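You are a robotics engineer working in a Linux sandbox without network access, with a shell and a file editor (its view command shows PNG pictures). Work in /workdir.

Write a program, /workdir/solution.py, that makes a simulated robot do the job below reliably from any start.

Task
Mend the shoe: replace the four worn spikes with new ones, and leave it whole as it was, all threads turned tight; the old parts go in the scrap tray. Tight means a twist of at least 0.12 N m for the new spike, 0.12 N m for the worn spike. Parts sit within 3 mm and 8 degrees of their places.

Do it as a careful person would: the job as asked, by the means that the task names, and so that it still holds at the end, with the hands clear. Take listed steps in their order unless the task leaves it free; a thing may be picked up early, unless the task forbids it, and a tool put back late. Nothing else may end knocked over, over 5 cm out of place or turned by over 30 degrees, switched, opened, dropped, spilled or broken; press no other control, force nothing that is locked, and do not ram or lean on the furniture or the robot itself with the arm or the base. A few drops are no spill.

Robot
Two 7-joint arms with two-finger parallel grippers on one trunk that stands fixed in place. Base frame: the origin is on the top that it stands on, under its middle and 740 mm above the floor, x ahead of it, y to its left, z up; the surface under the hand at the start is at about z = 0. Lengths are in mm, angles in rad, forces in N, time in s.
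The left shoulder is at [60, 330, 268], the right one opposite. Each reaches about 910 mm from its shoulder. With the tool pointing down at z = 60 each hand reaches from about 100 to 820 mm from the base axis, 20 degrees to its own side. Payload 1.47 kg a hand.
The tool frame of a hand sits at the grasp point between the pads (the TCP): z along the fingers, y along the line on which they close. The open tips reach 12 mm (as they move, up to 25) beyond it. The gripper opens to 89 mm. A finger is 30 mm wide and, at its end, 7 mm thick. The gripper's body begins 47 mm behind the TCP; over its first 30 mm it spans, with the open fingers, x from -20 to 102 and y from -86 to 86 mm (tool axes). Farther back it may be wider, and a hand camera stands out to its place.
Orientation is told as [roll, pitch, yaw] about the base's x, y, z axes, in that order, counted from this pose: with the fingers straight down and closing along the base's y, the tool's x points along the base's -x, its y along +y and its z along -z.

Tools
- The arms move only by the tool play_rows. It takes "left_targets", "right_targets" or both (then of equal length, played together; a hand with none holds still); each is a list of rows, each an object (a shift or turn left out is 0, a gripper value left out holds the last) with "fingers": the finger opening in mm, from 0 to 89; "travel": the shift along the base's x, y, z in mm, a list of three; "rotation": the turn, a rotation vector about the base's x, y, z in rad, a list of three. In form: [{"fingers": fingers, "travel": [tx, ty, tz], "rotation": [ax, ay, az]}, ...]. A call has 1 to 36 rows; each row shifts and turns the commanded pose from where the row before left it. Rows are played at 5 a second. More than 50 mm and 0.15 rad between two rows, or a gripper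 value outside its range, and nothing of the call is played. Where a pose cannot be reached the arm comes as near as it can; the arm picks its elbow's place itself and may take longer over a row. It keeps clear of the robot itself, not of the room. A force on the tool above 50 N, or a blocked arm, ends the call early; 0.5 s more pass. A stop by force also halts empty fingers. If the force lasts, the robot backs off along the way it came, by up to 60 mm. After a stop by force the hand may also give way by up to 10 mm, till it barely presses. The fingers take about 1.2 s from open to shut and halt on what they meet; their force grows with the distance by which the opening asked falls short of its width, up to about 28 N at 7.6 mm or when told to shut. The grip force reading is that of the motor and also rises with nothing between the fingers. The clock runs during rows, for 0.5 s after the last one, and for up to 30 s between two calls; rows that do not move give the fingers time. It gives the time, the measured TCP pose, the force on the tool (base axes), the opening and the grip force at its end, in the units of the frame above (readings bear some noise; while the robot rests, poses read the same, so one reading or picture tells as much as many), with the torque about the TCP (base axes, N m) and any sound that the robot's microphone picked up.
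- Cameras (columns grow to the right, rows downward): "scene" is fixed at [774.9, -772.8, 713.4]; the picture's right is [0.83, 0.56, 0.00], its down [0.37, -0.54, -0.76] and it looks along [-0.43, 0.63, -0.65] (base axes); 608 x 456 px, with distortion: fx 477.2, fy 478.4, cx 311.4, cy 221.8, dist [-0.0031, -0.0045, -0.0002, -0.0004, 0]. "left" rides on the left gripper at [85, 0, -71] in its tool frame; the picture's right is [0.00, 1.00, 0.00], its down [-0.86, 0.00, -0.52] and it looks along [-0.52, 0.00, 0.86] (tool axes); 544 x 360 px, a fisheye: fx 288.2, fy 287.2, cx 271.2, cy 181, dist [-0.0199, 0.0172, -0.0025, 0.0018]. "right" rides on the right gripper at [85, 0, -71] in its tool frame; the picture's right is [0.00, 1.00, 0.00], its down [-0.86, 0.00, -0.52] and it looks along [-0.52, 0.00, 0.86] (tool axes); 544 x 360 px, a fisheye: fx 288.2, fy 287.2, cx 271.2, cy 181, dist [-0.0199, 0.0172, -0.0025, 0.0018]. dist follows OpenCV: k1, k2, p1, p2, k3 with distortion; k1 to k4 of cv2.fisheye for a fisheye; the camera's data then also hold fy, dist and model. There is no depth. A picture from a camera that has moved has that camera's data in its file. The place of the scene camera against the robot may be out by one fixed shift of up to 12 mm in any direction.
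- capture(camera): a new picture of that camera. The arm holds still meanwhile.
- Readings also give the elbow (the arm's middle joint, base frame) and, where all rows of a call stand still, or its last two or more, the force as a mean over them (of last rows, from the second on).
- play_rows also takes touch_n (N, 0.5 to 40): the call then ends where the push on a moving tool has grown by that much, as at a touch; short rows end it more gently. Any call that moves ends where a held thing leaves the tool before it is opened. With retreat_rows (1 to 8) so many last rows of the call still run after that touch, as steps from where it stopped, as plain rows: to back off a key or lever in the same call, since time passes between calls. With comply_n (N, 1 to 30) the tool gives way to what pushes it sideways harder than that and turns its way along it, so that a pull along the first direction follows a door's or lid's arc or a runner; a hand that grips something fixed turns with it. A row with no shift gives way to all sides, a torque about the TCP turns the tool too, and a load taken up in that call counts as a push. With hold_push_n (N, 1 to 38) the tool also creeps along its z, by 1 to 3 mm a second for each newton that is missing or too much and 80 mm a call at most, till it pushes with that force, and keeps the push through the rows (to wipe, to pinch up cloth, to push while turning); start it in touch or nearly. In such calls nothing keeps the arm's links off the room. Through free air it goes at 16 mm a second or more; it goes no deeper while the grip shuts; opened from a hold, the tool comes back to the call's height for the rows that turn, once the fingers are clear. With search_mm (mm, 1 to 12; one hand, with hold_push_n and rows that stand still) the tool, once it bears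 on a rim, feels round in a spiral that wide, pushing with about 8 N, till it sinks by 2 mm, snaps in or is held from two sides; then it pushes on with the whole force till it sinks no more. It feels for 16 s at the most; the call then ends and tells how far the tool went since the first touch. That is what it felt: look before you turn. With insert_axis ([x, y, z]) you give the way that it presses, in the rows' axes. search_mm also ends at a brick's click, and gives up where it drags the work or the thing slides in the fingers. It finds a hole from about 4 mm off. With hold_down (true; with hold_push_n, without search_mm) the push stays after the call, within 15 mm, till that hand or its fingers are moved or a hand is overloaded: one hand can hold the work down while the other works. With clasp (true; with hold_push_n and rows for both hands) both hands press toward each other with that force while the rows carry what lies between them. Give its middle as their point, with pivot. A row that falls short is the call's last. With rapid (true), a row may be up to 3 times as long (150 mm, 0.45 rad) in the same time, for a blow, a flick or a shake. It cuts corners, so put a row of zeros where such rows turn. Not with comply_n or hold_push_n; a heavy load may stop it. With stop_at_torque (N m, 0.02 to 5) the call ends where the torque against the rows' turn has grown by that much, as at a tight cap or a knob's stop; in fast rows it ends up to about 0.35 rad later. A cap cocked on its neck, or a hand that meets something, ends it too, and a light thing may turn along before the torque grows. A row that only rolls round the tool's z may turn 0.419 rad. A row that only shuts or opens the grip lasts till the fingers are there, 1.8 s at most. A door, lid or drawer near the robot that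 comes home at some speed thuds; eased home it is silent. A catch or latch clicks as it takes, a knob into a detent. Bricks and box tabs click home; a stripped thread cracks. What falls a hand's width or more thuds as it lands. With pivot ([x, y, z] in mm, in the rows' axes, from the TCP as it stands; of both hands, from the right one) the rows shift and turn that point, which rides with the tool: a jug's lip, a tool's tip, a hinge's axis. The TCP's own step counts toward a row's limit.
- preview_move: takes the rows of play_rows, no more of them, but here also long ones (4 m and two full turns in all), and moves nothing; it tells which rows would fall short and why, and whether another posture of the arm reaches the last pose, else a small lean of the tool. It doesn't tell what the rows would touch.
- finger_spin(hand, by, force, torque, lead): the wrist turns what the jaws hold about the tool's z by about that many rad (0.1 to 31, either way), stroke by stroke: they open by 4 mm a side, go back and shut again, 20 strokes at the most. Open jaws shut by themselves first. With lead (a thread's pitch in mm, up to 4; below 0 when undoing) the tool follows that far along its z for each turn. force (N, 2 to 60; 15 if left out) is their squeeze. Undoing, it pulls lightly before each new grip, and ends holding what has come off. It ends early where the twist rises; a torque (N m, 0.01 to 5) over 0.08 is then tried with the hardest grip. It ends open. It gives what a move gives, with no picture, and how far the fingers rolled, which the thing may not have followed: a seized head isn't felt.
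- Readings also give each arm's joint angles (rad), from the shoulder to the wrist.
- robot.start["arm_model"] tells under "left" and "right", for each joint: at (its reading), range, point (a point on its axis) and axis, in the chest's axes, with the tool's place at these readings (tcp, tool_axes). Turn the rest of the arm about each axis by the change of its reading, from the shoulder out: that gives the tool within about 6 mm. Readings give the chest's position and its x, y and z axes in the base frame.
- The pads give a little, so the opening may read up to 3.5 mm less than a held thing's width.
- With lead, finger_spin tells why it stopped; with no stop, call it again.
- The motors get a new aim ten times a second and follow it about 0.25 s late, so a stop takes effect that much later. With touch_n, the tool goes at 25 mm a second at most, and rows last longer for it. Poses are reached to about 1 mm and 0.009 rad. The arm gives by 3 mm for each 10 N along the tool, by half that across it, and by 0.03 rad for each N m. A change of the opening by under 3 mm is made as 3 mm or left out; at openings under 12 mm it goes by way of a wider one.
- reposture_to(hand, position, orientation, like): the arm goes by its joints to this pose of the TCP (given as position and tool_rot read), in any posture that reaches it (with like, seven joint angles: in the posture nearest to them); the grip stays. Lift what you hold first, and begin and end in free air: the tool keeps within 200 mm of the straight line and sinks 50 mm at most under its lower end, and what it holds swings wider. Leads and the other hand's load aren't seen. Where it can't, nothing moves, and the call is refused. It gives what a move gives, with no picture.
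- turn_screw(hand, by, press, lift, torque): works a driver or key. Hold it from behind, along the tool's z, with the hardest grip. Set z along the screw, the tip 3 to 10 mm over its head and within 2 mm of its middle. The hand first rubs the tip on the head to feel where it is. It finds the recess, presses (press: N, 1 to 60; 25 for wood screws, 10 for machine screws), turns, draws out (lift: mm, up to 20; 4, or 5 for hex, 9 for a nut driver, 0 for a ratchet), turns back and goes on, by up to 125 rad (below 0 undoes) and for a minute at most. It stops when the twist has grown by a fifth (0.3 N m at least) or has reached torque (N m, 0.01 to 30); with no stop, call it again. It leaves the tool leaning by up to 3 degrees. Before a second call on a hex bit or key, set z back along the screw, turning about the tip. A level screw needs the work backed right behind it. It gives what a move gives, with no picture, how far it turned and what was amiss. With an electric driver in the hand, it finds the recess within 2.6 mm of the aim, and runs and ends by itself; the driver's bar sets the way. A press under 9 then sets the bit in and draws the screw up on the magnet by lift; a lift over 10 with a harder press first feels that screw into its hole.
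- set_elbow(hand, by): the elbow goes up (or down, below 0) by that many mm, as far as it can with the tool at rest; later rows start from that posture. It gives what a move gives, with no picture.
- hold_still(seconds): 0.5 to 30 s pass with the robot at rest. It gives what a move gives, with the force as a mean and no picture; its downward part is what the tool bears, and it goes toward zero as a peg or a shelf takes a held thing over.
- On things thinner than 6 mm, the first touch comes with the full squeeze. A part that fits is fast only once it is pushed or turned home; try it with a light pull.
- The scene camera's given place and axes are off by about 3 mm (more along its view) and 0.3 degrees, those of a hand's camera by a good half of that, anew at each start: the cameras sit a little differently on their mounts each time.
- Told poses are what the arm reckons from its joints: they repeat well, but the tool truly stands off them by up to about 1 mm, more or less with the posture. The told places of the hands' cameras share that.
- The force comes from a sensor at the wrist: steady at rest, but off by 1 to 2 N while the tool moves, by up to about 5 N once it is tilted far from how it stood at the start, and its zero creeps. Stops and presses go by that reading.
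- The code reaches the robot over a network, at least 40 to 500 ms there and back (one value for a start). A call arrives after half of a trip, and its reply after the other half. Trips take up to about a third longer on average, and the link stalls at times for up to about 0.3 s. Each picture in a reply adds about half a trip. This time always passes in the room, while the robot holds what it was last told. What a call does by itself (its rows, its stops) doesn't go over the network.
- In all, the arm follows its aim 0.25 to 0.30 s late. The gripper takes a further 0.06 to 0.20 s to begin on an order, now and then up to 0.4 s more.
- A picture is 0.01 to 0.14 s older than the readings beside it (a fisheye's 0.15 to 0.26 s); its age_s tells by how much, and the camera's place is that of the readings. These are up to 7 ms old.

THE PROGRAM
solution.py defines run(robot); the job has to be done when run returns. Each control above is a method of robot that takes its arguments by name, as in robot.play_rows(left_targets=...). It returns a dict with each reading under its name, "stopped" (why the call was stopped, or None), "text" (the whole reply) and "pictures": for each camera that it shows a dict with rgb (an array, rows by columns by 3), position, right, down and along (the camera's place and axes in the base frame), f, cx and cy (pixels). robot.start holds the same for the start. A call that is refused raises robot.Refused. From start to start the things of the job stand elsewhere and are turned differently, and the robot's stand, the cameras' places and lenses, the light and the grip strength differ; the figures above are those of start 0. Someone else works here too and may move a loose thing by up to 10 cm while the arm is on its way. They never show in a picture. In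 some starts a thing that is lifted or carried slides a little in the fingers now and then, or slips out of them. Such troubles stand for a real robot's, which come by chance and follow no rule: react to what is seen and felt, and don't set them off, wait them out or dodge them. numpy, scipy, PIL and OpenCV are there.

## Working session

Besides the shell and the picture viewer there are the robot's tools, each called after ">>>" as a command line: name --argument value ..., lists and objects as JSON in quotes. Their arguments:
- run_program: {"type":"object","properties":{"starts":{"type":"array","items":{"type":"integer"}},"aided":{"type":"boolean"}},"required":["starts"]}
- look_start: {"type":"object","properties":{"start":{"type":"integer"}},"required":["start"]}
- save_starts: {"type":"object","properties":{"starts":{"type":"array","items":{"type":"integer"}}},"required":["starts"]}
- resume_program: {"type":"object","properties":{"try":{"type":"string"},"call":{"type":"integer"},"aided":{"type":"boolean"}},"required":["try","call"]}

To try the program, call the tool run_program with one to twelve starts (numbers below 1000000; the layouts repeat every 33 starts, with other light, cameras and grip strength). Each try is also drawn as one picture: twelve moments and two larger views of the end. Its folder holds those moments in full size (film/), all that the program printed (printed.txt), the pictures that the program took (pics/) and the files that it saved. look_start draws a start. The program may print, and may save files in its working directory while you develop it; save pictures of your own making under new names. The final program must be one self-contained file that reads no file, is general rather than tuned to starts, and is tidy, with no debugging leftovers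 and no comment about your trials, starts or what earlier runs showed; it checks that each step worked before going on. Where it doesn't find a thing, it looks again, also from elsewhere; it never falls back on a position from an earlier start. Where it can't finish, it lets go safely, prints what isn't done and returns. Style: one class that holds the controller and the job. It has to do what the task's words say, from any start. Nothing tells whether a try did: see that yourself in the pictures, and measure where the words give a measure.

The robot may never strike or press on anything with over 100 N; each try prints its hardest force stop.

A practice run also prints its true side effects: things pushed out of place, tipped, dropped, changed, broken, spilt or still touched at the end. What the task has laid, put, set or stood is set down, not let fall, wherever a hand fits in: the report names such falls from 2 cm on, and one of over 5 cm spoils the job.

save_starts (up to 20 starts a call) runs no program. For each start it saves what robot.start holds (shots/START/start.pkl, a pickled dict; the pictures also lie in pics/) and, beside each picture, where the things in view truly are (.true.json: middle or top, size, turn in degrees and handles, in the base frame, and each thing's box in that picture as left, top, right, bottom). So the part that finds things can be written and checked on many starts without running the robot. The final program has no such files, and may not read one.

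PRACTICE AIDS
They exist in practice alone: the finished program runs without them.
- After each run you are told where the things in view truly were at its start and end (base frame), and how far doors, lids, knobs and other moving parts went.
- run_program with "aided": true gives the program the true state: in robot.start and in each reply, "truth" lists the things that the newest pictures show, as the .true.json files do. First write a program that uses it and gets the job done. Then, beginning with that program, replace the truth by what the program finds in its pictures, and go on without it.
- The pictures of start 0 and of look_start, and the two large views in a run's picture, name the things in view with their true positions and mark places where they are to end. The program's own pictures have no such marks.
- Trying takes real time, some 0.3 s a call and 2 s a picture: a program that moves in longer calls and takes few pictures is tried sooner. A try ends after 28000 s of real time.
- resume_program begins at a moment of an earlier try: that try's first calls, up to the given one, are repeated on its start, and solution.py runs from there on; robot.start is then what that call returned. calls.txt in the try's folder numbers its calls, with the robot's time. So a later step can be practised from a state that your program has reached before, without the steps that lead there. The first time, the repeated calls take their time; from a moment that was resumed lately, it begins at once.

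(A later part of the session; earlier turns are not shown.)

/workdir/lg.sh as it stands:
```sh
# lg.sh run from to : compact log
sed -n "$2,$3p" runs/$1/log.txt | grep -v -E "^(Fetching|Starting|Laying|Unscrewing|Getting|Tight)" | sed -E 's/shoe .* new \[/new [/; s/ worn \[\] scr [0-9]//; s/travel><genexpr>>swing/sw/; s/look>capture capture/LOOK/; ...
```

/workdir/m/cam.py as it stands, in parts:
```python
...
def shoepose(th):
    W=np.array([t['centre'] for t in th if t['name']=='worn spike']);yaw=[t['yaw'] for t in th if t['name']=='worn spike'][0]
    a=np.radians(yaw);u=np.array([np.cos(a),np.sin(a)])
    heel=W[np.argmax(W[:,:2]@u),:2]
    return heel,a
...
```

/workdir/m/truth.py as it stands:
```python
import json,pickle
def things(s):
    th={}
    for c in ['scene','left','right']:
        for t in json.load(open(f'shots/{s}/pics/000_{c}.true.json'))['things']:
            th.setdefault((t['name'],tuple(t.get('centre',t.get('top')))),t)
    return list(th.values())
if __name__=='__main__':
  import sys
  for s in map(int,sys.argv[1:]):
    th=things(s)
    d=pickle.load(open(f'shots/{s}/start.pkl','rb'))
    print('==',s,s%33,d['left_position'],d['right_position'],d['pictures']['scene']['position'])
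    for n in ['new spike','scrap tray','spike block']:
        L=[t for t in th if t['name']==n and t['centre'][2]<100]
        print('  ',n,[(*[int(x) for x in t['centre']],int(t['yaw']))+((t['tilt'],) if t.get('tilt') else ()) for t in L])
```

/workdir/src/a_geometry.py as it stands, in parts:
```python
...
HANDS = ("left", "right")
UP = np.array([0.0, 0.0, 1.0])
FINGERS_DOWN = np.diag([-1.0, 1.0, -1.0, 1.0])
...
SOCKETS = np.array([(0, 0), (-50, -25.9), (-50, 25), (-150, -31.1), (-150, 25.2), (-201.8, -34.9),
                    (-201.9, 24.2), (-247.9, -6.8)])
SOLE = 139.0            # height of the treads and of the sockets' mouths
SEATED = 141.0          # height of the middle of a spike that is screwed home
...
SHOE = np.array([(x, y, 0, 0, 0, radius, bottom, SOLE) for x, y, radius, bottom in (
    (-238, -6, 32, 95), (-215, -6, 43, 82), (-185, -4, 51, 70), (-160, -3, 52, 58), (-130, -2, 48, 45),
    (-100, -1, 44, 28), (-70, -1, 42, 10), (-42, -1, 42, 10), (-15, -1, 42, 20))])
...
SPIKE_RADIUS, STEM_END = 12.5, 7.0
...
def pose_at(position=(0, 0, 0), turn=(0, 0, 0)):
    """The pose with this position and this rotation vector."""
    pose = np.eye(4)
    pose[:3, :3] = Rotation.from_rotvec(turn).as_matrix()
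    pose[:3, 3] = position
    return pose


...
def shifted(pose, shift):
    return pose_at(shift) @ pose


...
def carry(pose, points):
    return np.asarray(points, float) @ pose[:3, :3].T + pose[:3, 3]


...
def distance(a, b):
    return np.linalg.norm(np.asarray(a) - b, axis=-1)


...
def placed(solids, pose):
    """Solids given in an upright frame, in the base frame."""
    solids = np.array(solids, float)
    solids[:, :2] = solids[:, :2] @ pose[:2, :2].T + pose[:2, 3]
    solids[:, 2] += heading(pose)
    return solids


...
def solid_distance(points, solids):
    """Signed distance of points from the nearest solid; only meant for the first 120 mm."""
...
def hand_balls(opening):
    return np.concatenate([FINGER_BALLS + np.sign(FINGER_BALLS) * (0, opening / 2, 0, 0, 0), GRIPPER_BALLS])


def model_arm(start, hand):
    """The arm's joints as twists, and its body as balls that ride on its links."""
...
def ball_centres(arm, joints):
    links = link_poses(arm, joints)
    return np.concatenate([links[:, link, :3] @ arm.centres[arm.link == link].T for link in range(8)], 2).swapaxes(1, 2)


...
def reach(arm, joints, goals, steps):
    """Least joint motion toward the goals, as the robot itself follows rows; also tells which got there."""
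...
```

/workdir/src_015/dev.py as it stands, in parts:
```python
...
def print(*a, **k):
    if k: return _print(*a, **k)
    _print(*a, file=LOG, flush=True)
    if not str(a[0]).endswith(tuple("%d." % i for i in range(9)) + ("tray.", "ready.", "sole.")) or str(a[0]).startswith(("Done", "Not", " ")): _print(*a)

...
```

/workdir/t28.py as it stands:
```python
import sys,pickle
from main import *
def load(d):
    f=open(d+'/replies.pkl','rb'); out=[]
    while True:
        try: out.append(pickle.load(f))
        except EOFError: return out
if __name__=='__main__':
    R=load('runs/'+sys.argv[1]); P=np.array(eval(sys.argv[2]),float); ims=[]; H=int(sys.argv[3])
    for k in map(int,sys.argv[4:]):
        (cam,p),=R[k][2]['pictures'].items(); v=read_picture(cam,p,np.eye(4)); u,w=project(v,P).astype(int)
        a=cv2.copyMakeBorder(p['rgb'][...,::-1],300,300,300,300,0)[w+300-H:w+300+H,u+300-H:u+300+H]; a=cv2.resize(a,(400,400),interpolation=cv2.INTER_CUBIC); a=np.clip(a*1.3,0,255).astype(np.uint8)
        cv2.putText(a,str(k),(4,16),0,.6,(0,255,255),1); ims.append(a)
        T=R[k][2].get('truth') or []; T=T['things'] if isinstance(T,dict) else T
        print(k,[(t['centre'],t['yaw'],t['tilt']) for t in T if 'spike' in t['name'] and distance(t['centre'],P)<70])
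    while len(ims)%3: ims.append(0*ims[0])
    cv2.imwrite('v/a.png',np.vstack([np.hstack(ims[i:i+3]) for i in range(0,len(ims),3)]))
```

View /workdir/runs/017_start26/film/07_484s.png

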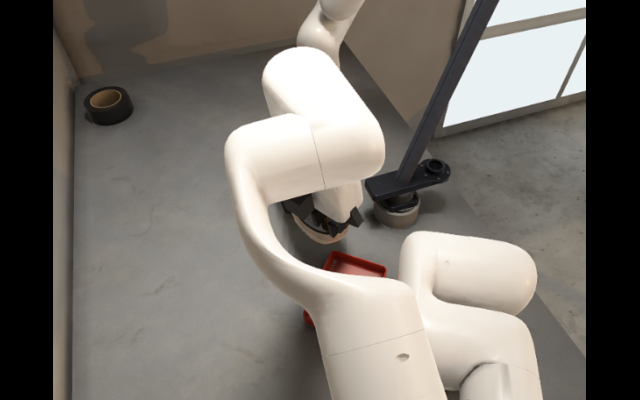

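```bash
cd /workdir && cat t30.py; cat > t39.py <<'E'
from t28 import *
from cam import shoepose
from truth import things
np.set_printoptions(precision=1,suppress=True,linewidth=200)
d=sys.argv[1]; R=load('runs/'+d); arms={h:model_arm(R[0],h) for h in HANDS}
o,h=shoepose(things(int(d.split('start')[1]))); shoe=pose_at((*o,0),h*UP)
S=np.concatenate([placed(SHOE,shoe),placed([(x, y, 0, 0, 0, SPIKE_RADIUS, SOLE, SEATED + 7) for x, y in SOCKETS],shoe)])
def pose(r,h):
    return pose_at(r[h+'_position'],Rotation.from_euler('xyz',r[h+'_tool_rot']).as_rotvec())@FINGERS_DOWN
for a in sys.argv[2:]:
    k0,k=map(int,a.split(':')); kw=R[k][1]; hd=kw.get('hand') or ('left' if 'left_targets' in kw else 'right')
    A,B=pose(R[k0][2],hd),pose(R[k][2],hd); q=np.array([R[k0][2][hd+'_joint angles']]); arm=arms[hd]
    arm.centres[arm.link==7,:3]=carry(arm.tool,hand_balls(R[k][2][hd+'_grip_width'])[:,:3])
    print(a)
    for s in np.linspace(0,1,11):
        P=shifted(A,s*(B-A)[:3,3]); q=reach(arm,q,P[None],3)[0]; C=ball_centres(arm,q)[0]
        dd=solid_distance(C,S)-arm.radius; i=dd.argmin()
        c=C[i]; a_,b_=arm.pairs; sp=distance(C[a_],C[b_])-arm.radius[a_]-arm.radius[b_]; j=sp.argmin()
        m=(arm.link>=2)&(arm.link<7); low=(C[m,2]-arm.radius[m]).min()
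        print('  z %.0f shoe %.1f L%d r%.0f'%(P[2,3],dd[i],arm.link[i],arm.radius[i]),'tool',carry(np.linalg.inv(P),c),'shoe',carry(np.linalg.inv(shoe),c),'self %.0f'%sp[j],arm.link[a_[j]],arm.link[b_[j]],'low %.0f'%low,q[0].round(2).tolist())
E
python t39.py 017_start26 248:250 256:258 263:265 265:266; python t32.py 017_start26:249 017_start26:253 017_start26:264 017_start26:271
```

```text
# explore which grips / sweeps / rim presses fit at the awkward spikes
import sys,time
from mock import *
def setup(n):
    m=Mock(n); c=Cobbler(m); c.shoe=m.shoe; c.boxes=dict(m.box); c.readings=m.reply()
    if n==22: c.boxes['block']=pose_at((277,-242,8),np.radians(-73)*UP)
    for c.hand in HANDS:
        c.release(); c.park()
    P={13:(17,59),22:(-21,-75),26:(37,-45),7:(27,-105)}[n]
    x=min(m.spikes,key=lambda x:distance(carry(np.linalg.inv(m.shoe),x.pose[:3,3]),(*P,7)))
    return m,c,x
def parts(c,poses):
    B=c.hand_balls; C=B[:,:3]@poses[:,:3,:3].swapaxes(1,2)+poses[:,None,:3,3]
    posts=np.concatenate([MAST]+[c.balls(h,c.joints(h))[c.arms[h].link==0] for h in HANDS])
    rob=np.minimum(solid_distance(C,STAND),ball_distance(C,posts))-B[:,3]
    room=np.minimum(solid_distance(C,c.solids()[2:]),C[...,2])-B[:,3]
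    return rob.min(1),room[:,B[:,4]>=6].min(1),room[:,B[:,4]<6].min(1)
if __name__=='__main__':
  for n in (13,22,26):
    m,c,x=setup(n); p=x.pose[:3,3]; hd=heading(m.shoe)
    for op in (36,30):
        c.model_fingers(op); rows=[];poses=[]
        for yaw,pitch,roll,aside in product(np.arange(48)*np.pi/24,np.radians(np.arange(-40,61,5)),(0,.12,-.12,.25,-.25),(0,5,-5,10,-10)):
            T=tool_pose(p,yaw,pitch,roll)@pose_at((-aside,0,-TIP+2.5))
            low=carry(T,[(a,b*(op/2+7),TIP) for a in(15,-15) for b in(1,-1)])[:,2].min()
            if low<1.5: T=shifted(T,(1.5-low)*UP)
            I=carry(np.linalg.inv(T),p)
            if I[2]>TIP-.5: continue
            rows.append((np.degrees(wrapped(yaw-hd)),np.degrees(pitch),roll,aside)); poses.append(T)
        rows=np.array(rows); poses=np.array(poses); a,b,f=parts(c,poses)
        for nm,sel in (('noroll',rows[:,2]==0),('roll',rows[:,2]!=9)):
            sc=np.where(sel,np.minimum(np.minimum(a-15,b-4),(f-1)*4),-99); k=np.argsort(-sc)[:3]
            print(n,op,nm,(sc>=0).sum(),[(rows[i].round(2).tolist(),'rob %.0f body %.0f fing %.1f'%(a[i],b[i],f[i])) for i in k[:2]])
248:250
  z 112 shoe 24.9 L7 r16 tool [ -0.  -24.4 -25. ] shoe [-303.5   25.9  136.6] self 34 5 2 low 216 [-1.34, 1.35, 1.99, 2.89, -0.95, 1.37, -1.07]
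  z 106 shoe 22.2 L7 r11 tool [ -0.  -53.4 -44. ] shoe [-279.4   42.2  149.4] self 32 5 2 low 216 [-1.33, 1.34, 1.97, 2.9, -0.97, 1.35, -1.06]
  z 100 shoe 19.7 L7 r11 tool [ -0.  -53.4 -44. ] shoe [-278.7   41.2  143.5] self 30 5 2 low 216 [-1.33, 1.34, 1.95, 2.91, -1.0, 1.34, -1.06]
  z 94 shoe 18.1 L7 r11 tool [ -0.  -53.4 -44. ] shoe [-278.1   40.1  137.7] self 28 5 2 low 211 [-1.33, 1.33, 1.92, 2.92, -1.02, 1.32, -1.05]
  z 88 shoe 16.8 L7 r11 tool [ -0.  -53.4 -44. ] shoe [-277.4   39.1  131.8] self 26 5 2 low 205 [-1.33, 1.32, 1.9, 2.92, -1.04, 1.3, -1.05]
  z 83 shoe 15.6 L7 r11 tool [ -0.  -53.4 -44. ] shoe [-276.7   38.   125.9] self 24 5 2 low 199 [-1.32, 1.31, 1.87, 2.93, -1.07, 1.28, -1.04]
  z 77 shoe 14.4 L7 r11 tool [ -0.  -53.4 -44. ] shoe [-276.1   36.9  120. ] self 23 5 2 low 194 [-1.32, 1.3, 1.85, 2.94, -1.09, 1.27, -1.04]
  z 71 shoe 13.1 L7 r11 tool [ -0.  -53.4 -44. ] shoe [-275.4   35.9  114.1] self 21 5 2 low 188 [-1.31, 1.29, 1.82, 2.94, -1.11, 1.25, -1.03]
  z 65 shoe 11.6 L7 r27 tool [  3. -25. -82.] shoe [-301.2   23.9  146.2] self 20 5 2 low 182 [-1.3, 1.28, 1.79, 2.95, -1.14, 1.23, -1.02]
  z 59 shoe 9.9 L7 r27 tool [  3. -25. -82.] shoe [-300.5   22.9  140.3] self 19 5 2 low 176 [-1.3, 1.27, 1.76, 2.95, -1.17, 1.21, -1.02]
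  z 53 shoe 8.8 L7 r27 tool [  3. -25. -82.] shoe [-299.8   21.8  134.4] self 18 5 2 low 170 [-1.29, 1.26, 1.73, 2.95, -1.19, 1.19, -1.01]
256:258
  z 112 shoe 24.7 L7 r16 tool [ -0.  -24.4 -25. ] shoe [-302.9   26.8  136.2] self 35 5 2 low 216 [-1.33, 1.35, 1.99, 2.89, -0.96, 1.37, -1.06]
  z 106 shoe 22.4 L7 r11 tool [ -0.  -53.4 -44. ] shoe [-278.8   43.1  149.1] self 33 5 2 low 216 [-1.33, 1.34, 1.97, 2.9, -0.98, 1.35, -1.05]
  z 100 shoe 19.8 L7 r11 tool [ -0.  -53.4 -44. ] shoe [-278.2   41.9  143.3] self 30 5 2 low 216 [-1.33, 1.33, 1.95, 2.91, -1.0, 1.34, -1.05]
  z 94 shoe 18.3 L7 r11 tool [ -0.  -53.4 -44. ] shoe [-277.6   40.8  137.5] self 28 5 2 low 211 [-1.32, 1.32, 1.92, 2.91, -1.02, 1.32, -1.05]
  z 88 shoe 17.0 L7 r11 tool [ -0.  -53.4 -44. ] shoe [-276.9   39.6  131.7] self 27 5 2 low 205 [-1.32, 1.31, 1.9, 2.92, -1.04, 1.3, -1.04]
  z 83 shoe 15.6 L7 r12 tool [ 18. -22. -56.] shoe [-295.5    9.2  140.9] self 25 5 2 low 200 [-1.32, 1.3, 1.88, 2.93, -1.07, 1.28, -1.04]
  z 77 shoe 14.5 L7 r11 tool [ -0.  -53.4 -44. ] shoe [-275.7   37.4  120.2] self 23 5 2 low 194 [-1.31, 1.3, 1.85, 2.93, -1.09, 1.27, -1.03]
  z 71 shoe 13.2 L7 r11 tool [ -0.  -53.4 -44. ] shoe [-275.1   36.2  114.4] self 22 5 2 low 188 [-1.31, 1.29, 1.82, 2.94, -1.11, 1.25, -1.02]
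  z 65 shoe 11.3 L7 r27 tool [  3. -25. -82.] shoe [-300.7   24.   146.6] self 20 5 2 low 182 [-1.3, 1.28, 1.8, 2.94, -1.14, 1.23, -1.02]
  z 60 shoe 9.5 L7 r27 tool [  3. -25. -82.] shoe [-300.1   22.8  140.8] self 19 5 2 low 177 [-1.29, 1.26, 1.77, 2.95, -1.16, 1.21, -1.01]
  z 54 shoe 8.4 L7 r27 tool [  3. -25. -82.] shoe [-299.5   21.7  135. ] self 19 5 2 low 171 [-1.28, 1.25, 1.74, 2.95, -1.19, 1.2, -1.0]
263:265
  z 91 shoe 37.5 L7 r11 tool [ -0.  -53.4 -44. ] shoe [-298.3   47.3  132.6] self 27 5 2 low 201 [-1.47, 1.42, 1.82, 2.9, -0.97, 1.35, -1.23]
  z 87 shoe 35.5 L7 r11 tool [ -0.  -53.4 -44. ] shoe [-297.4   45.4  128.8] self 25 5 2 low 197 [-1.47, 1.41, 1.8, 2.91, -0.98, 1.34, -1.23]
  z 84 shoe 33.6 L7 r11 tool [ -0.  -53.4 -44. ] shoe [-296.5   43.5  125.1] self 24 5 2 low 193 [-1.47, 1.41, 1.79, 2.92, -1.0, 1.33, -1.22]
  z 80 shoe 31.7 L7 r11 tool [ -0.  -53.4 -44. ] shoe [-295.6   41.6  121.3] self 22 5 2 low 190 [-1.47, 1.4, 1.77, 2.93, -1.01, 1.32, -1.22]
  z 76 shoe 29.8 L7 r11 tool [ -0.  -53.4 -44. ] shoe [-294.7   39.7  117.5] self 21 5 2 low 186 [-1.46, 1.4, 1.75, 2.93, -1.03, 1.3, -1.22]
  z 72 shoe 27.9 L7 r11 tool [ -0.  -53.4 -44. ] shoe [-293.8   37.8  113.8] self 20 5 2 low 182 [-1.46, 1.39, 1.74, 2.94, -1.05, 1.29, -1.21]
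  z 69 shoe 26.0 L7 r11 tool [ -0.  -53.4 -44. ] shoe [-292.9   35.9  110. ] self 18 5 2 low 178 [-1.46, 1.39, 1.72, 2.94, -1.06, 1.28, -1.21]
  z 65 shoe 24.2 L7 r11 tool [ -0.  -53.4 -44. ] shoe [-291.9   34.   106.3] self 17 5 2 low 174 [-1.45, 1.38, 1.7, 2.95, -1.08, 1.27, -1.2]
  z 61 shoe 22.3 L7 r11 tool [ -0.  -53.4 -44. ] shoe [-291.    32.1  102.5] self 16 5 2 low 171 [-1.45, 1.37, 1.68, 2.95, -1.1, 1.25, -1.19]
  z 57 shoe 20.5 L7 r11 tool [ -0.  -53.4 -44. ] shoe [-290.1   30.2   98.7] self 15 5 2 low 167 [-1.44, 1.37, 1.67, 2.96, -1.11, 1.24, -1.19]
  z 54 shoe 18.7 L7 r11 tool [ -0.  -53.4 -44. ] shoe [-289.2   28.4   95. ] self 15 5 2 low 163 [-1.44, 1.36, 1.65, 2.96, -1.13, 1.23, -1.18]
265:266
  z 54 shoe 18.8 L7 r11 tool [ -0.  -53.4 -44. ] shoe [-289.2   28.5   94.8] self 20 5 2 low 123 [-1.41, 1.69, 1.58, 2.94, -1.27, 1.52, -1.08]
  z 52 shoe 18.8 L7 r11 tool [ -0.  -53.4 -44. ] shoe [-289.2   28.6   92.9] self 20 5 2 low 123 [-1.41, 1.69, 1.57, 2.94, -1.28, 1.52, -1.08]
  z 50 shoe 19.0 L7 r11 tool [ -0.  -53.4 -44. ] shoe [-289.1   28.6   91. ] self 20 5 2 low 123 [-1.41, 1.68, 1.56, 2.94, -1.29, 1.52, -1.08]
  z 48 shoe 19.2 L7 r11 tool [ -0.  -53.4 -44. ] shoe [-289.    28.6   89.1] self 20 5 2 low 123 [-1.42, 1.68, 1.55, 2.94, -1.3, 1.51, -1.09]
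  z 46 shoe 19.6 L7 r11 tool [ -0.  -53.4 -44. ] shoe [-288.9   28.7   87.1] self 20 5 2 low 123 [-1.42, 1.68, 1.54, 2.94, -1.31, 1.51, -1.09]
  z 44 shoe 20.1 L7 r11 tool [ -0.  -53.4 -44. ] shoe [-288.8   28.7   85.2] self 20 5 2 low 123 [-1.42, 1.68, 1.53, 2.94, -1.32, 1.51, -1.09]
  z 42 shoe 20.8 L7 r11 tool [ -0.  -53.4 -44. ] shoe [-288.8   28.8   83.3] self 20 5 2 low 123 [-1.42, 1.68, 1.53, 2.94, -1.33, 1.5, -1.09]
  z 40 shoe 21.5 L7 r11 tool [ -0.  -53.4 -44. ] shoe [-288.7   28.8   81.3] self 20 5 2 low 123 [-1.42, 1.68, 1.52, 2.94, -1.34, 1.5, -1.09]
  z 38 shoe 22.3 L7 r11 tool [ -0.  -53.4 -44. ] shoe [-288.6   28.8   79.4] self 21 5 2 low 123 [-1.42, 1.67, 1.51, 2.94, -1.34, 1.5, -1.09]
  z 36 shoe 23.2 L7 r11 tool [ -0.  -53.4 -44. ] shoe [-288.5   28.9   77.5] self 21 5 2 low 122 [-1.42, 1.67, 1.5, 2.94, -1.35, 1.5, -1.09]
  z 34 shoe 24.2 L7 r11 tool [ -0.  -53.4 -44. ] shoe [-288.4   28.9   75.5] self 21 5 2 low 121 [-1.42, 1.67, 1.49, 2.94, -1.36, 1.49, -1.1]
```

View /workdir/v/a.png

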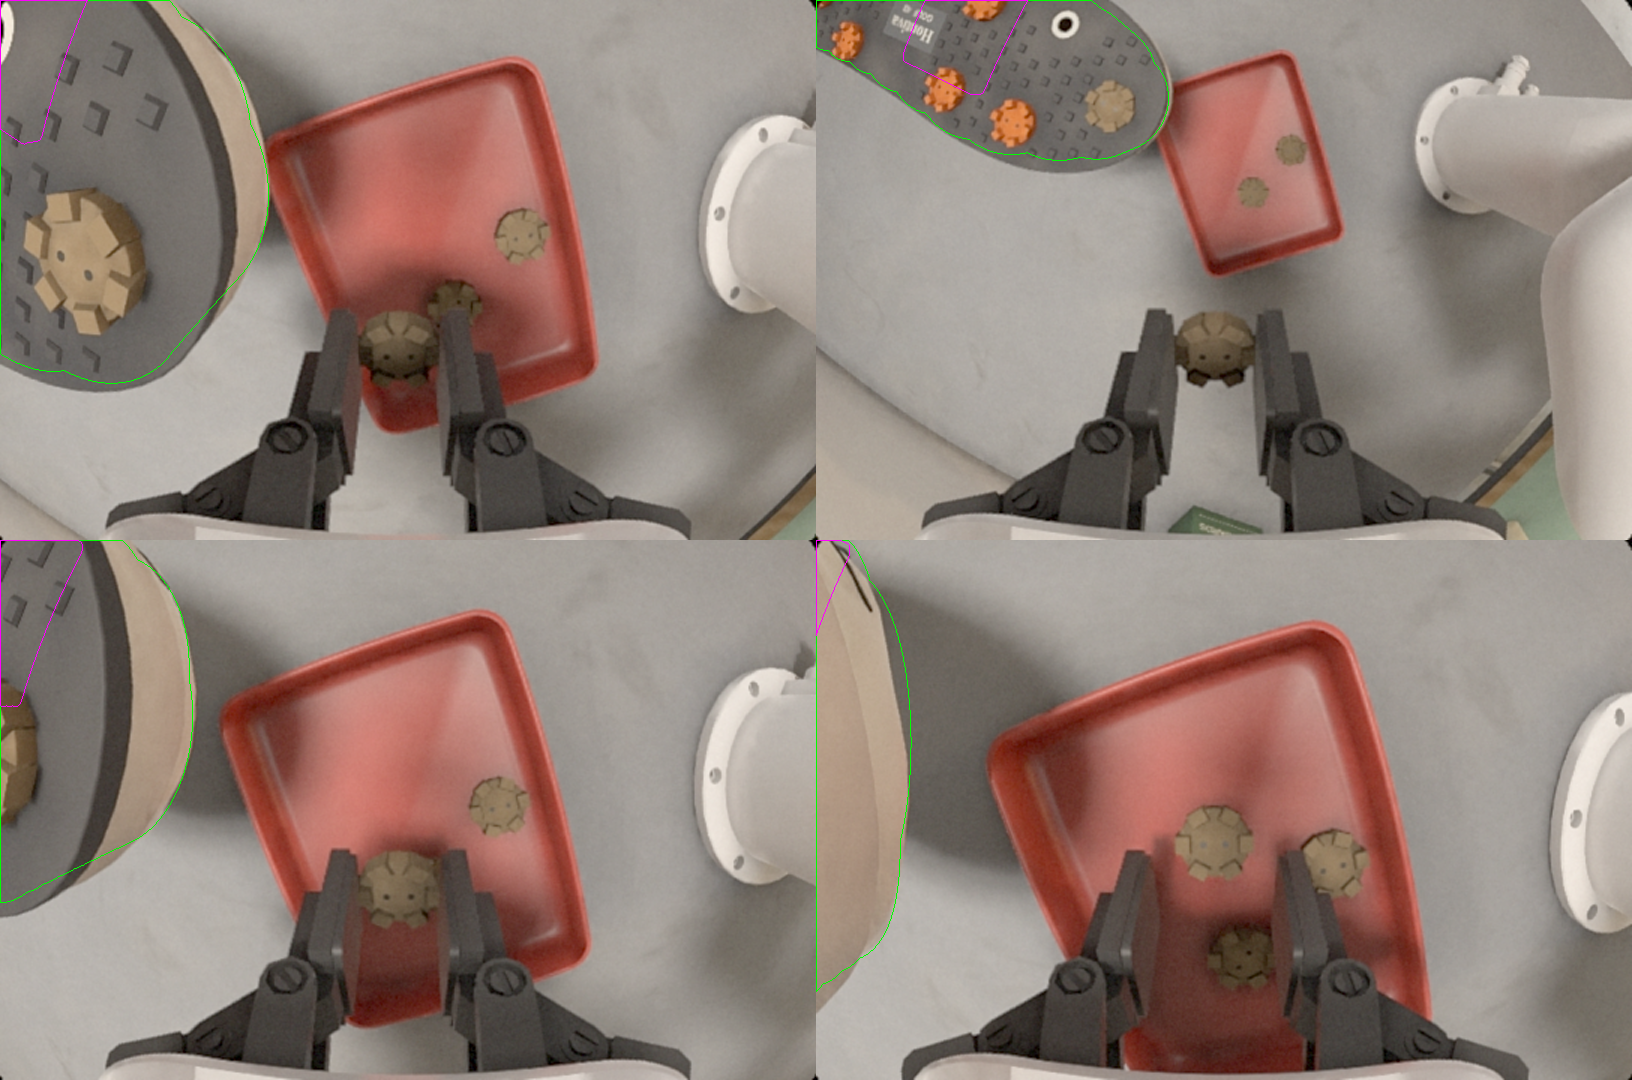

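```bash
cd /workdir && grep -n -E "That failed|While backing|Looking for|^==" runs/017_start26/log.txt | cut -c1-150; sh lg.sh 017_start26 112 140 260
```

```text
1:== getting ready
28:== unscrewing the worn spike in socket 1
52:== laying worn spike 1 in the tray
66:== fetching a new spike for socket 1
87:== starting a new spike in socket 1
98:== fetching a new spike for socket 1
117:== starting a new spike in socket 1
132:  That failed: the new spike didn't start in its thread.
138:== FAILED
139:== fetching a new spike for socket 1
157:== starting a new spike in socket 1
192:== unscrewing the worn spike in socket 5
216:== laying worn spike 2 in the tray
232:== fetching a new spike for socket 5
242:  That failed: there is no free way for the arm.
248:== FAILED
249:== fetching a new spike for socket 5
270:== starting a new spike in socket 5
305:== unscrewing the worn spike in socket 6
329:== laying worn spike 3 in the tray
337:  That failed: stopped in row 4 (left hand): the force on the tool passed its limit at 50 N (the readings are from after the stop); the commanded 
343:== FAILED
344:== laying worn spike 3 in the tray
352:  That failed: stopped in row 4 (left hand): the force on the tool passed its limit at 50 N (the readings are from after the stop); the commanded 
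358:== FAILED
359:== laying worn spike 3 in the tray
368:  That failed: the arm has no room for a move.
375:== FAILED
376:== fetching a new spike for socket 6
397:== starting a new spike in socket 6
405:== fetching a new spike for socket 6
423:== starting a new spike in socket 6
458:== unscrewing the worn spike in socket 8
489:== laying worn spike 4 in the tray
502:== fetching a new spike for socket 8
513:  That failed: there is no free way for the arm.
519:== FAILED
520:== fetching a new spike for socket 8
529:  That failed: there is no free way for the arm.
535:== FAILED
536:== fetching a new spike for socket 8
545:  That failed: there is no free way for the arm.
551:== FAILED
552:== fetching a new spike for socket 8
572:== fetching a new spike for socket 8
595:== fetching a new spike for socket 8
616:== starting a new spike in socket 8
627:== fetching a new spike for socket 8
645:== starting a new spike in socket 8
680:== checking the work
81 fetch>pick_up>shut l 1x{'fingers': 0}  t 155.7 p [417.9, 85.1, 29] F [0.2, 0.1, 0.2] w 24.7  
82 fetch>pick_up>withdraw l 4x{'travel': [-0.05, 0, 15]}  t 157.2 p [418.3, 85.2, 89.6] F [0.5, -0.2, -0.1] w 24.7  
83 look_in_hand>LOOK left
   new [[148, -209, 7], [296, -249, 7], [276, -361, 7]]
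   inside [ 0.31  0.   22.  ] axis [ 0. -0. -1.] truth [418, 85, 67] tilt 0 err [ 0.45 -0.1   0.6 ]
== starting a new spike in socket 1
84 sw l   t 160.2 p [193.2, -171.6, 226.2] F [0.3, 0.3, -0.2] w 24.7 q [0.176, 0.536, 1.37, 1.812, -0.555, 1.265, 0.131] 
85 insert>move l 3x{'travel': [0.05, 0.04, -14.73]}  t 161.5 p [192.9, -171.1, 181] F [-0.1, 0.1, 0.1] w 24.7  
86 look_in_hand>LOOK left
   new [[296, -249, 7], [148, -209, 7], [276, -361, 7]]
   inside [ 0.52 -0.4  22.19] axis [ 0.16 -0.   -0.99] truth [193, -171, 160] tilt 0 err [ 0.25 -0.66 -1.19]
87 insert>withdraw l 2x{'travel': [0.02, 0.02, 10]}  t 163.4 p [193.9, -171.2, 201.7] F [0.2, 0, -0.2] w 24.7  
88 sw l   t 165.6 p [345.9, -240.5, 436.2] F [0.8, 1.1, -0.3] w 24.7 q [-0.412, 0.574, 1.682, 1.892, -0.417, 0.377, -0.257] 
89 sw l   t 168.2 p [440.5, 53.4, 88.4] F [0.4, 0.1, -0.4] w 24.7 q [-0.433, 0.288, 1.049, 2.349, -0.513, 0.541, 0.485] 
90 set_aside>put_down>move l 3x{'travel': [2.84, -0.81, -14.85]}  t 169.5 p [449, 51.6, 43.6] F [-0.3, 0.2, -0.2] w 24.7  
91 set_aside>put_down>feel_toward l 22x{'travel': [0, -0.03, -1.49]} {'touch_n': 3.0} t 172.6 p [449.8, 51.9, 29.4] F [0.1, 0.2, 0.2] w 24.7  ["STOP 12 touch
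92 set_aside>put_down>release l 1x{'fingers': 36.0}  t 174.9 p [448.9, 53.4, 28] F [0, 0.1, -0.2] w 35.5  
93 set_aside>put_down>move l 2x{'travel': [-1.36, 0.73, 9.88]}  t 176.0 p [446.7, 54.9, 48.2] F [0.1, 0.2, -0.3] w 35.5  
94 set_aside>put_down>withdraw l 3x{'travel': [-1.82, 0.97, 13.17]}  t 177.4 p [441, 58.1, 87.8] F [0.3, 0.3, -0.1] w 35.5  
  That failed: the new spike didn't start in its thread.
95 back_off>release l 1x{'fingers': 36.0}  t 178.3 p [441, 57.8, 87.8] F [-0.1, 0.3, -0.2] w 35.5  
96 back_off>LOOK scene
   new [[275, -360, 7], [452, 53, 7], [296, -249, 7], [148, -209, 7]]
97 back_off>LOOK left
   new [[453, 49, 7], [275, -360, 7], [296, -249, 7], [148, -209, 7]]
== FAILED
== fetching a new spike for socket 1
```

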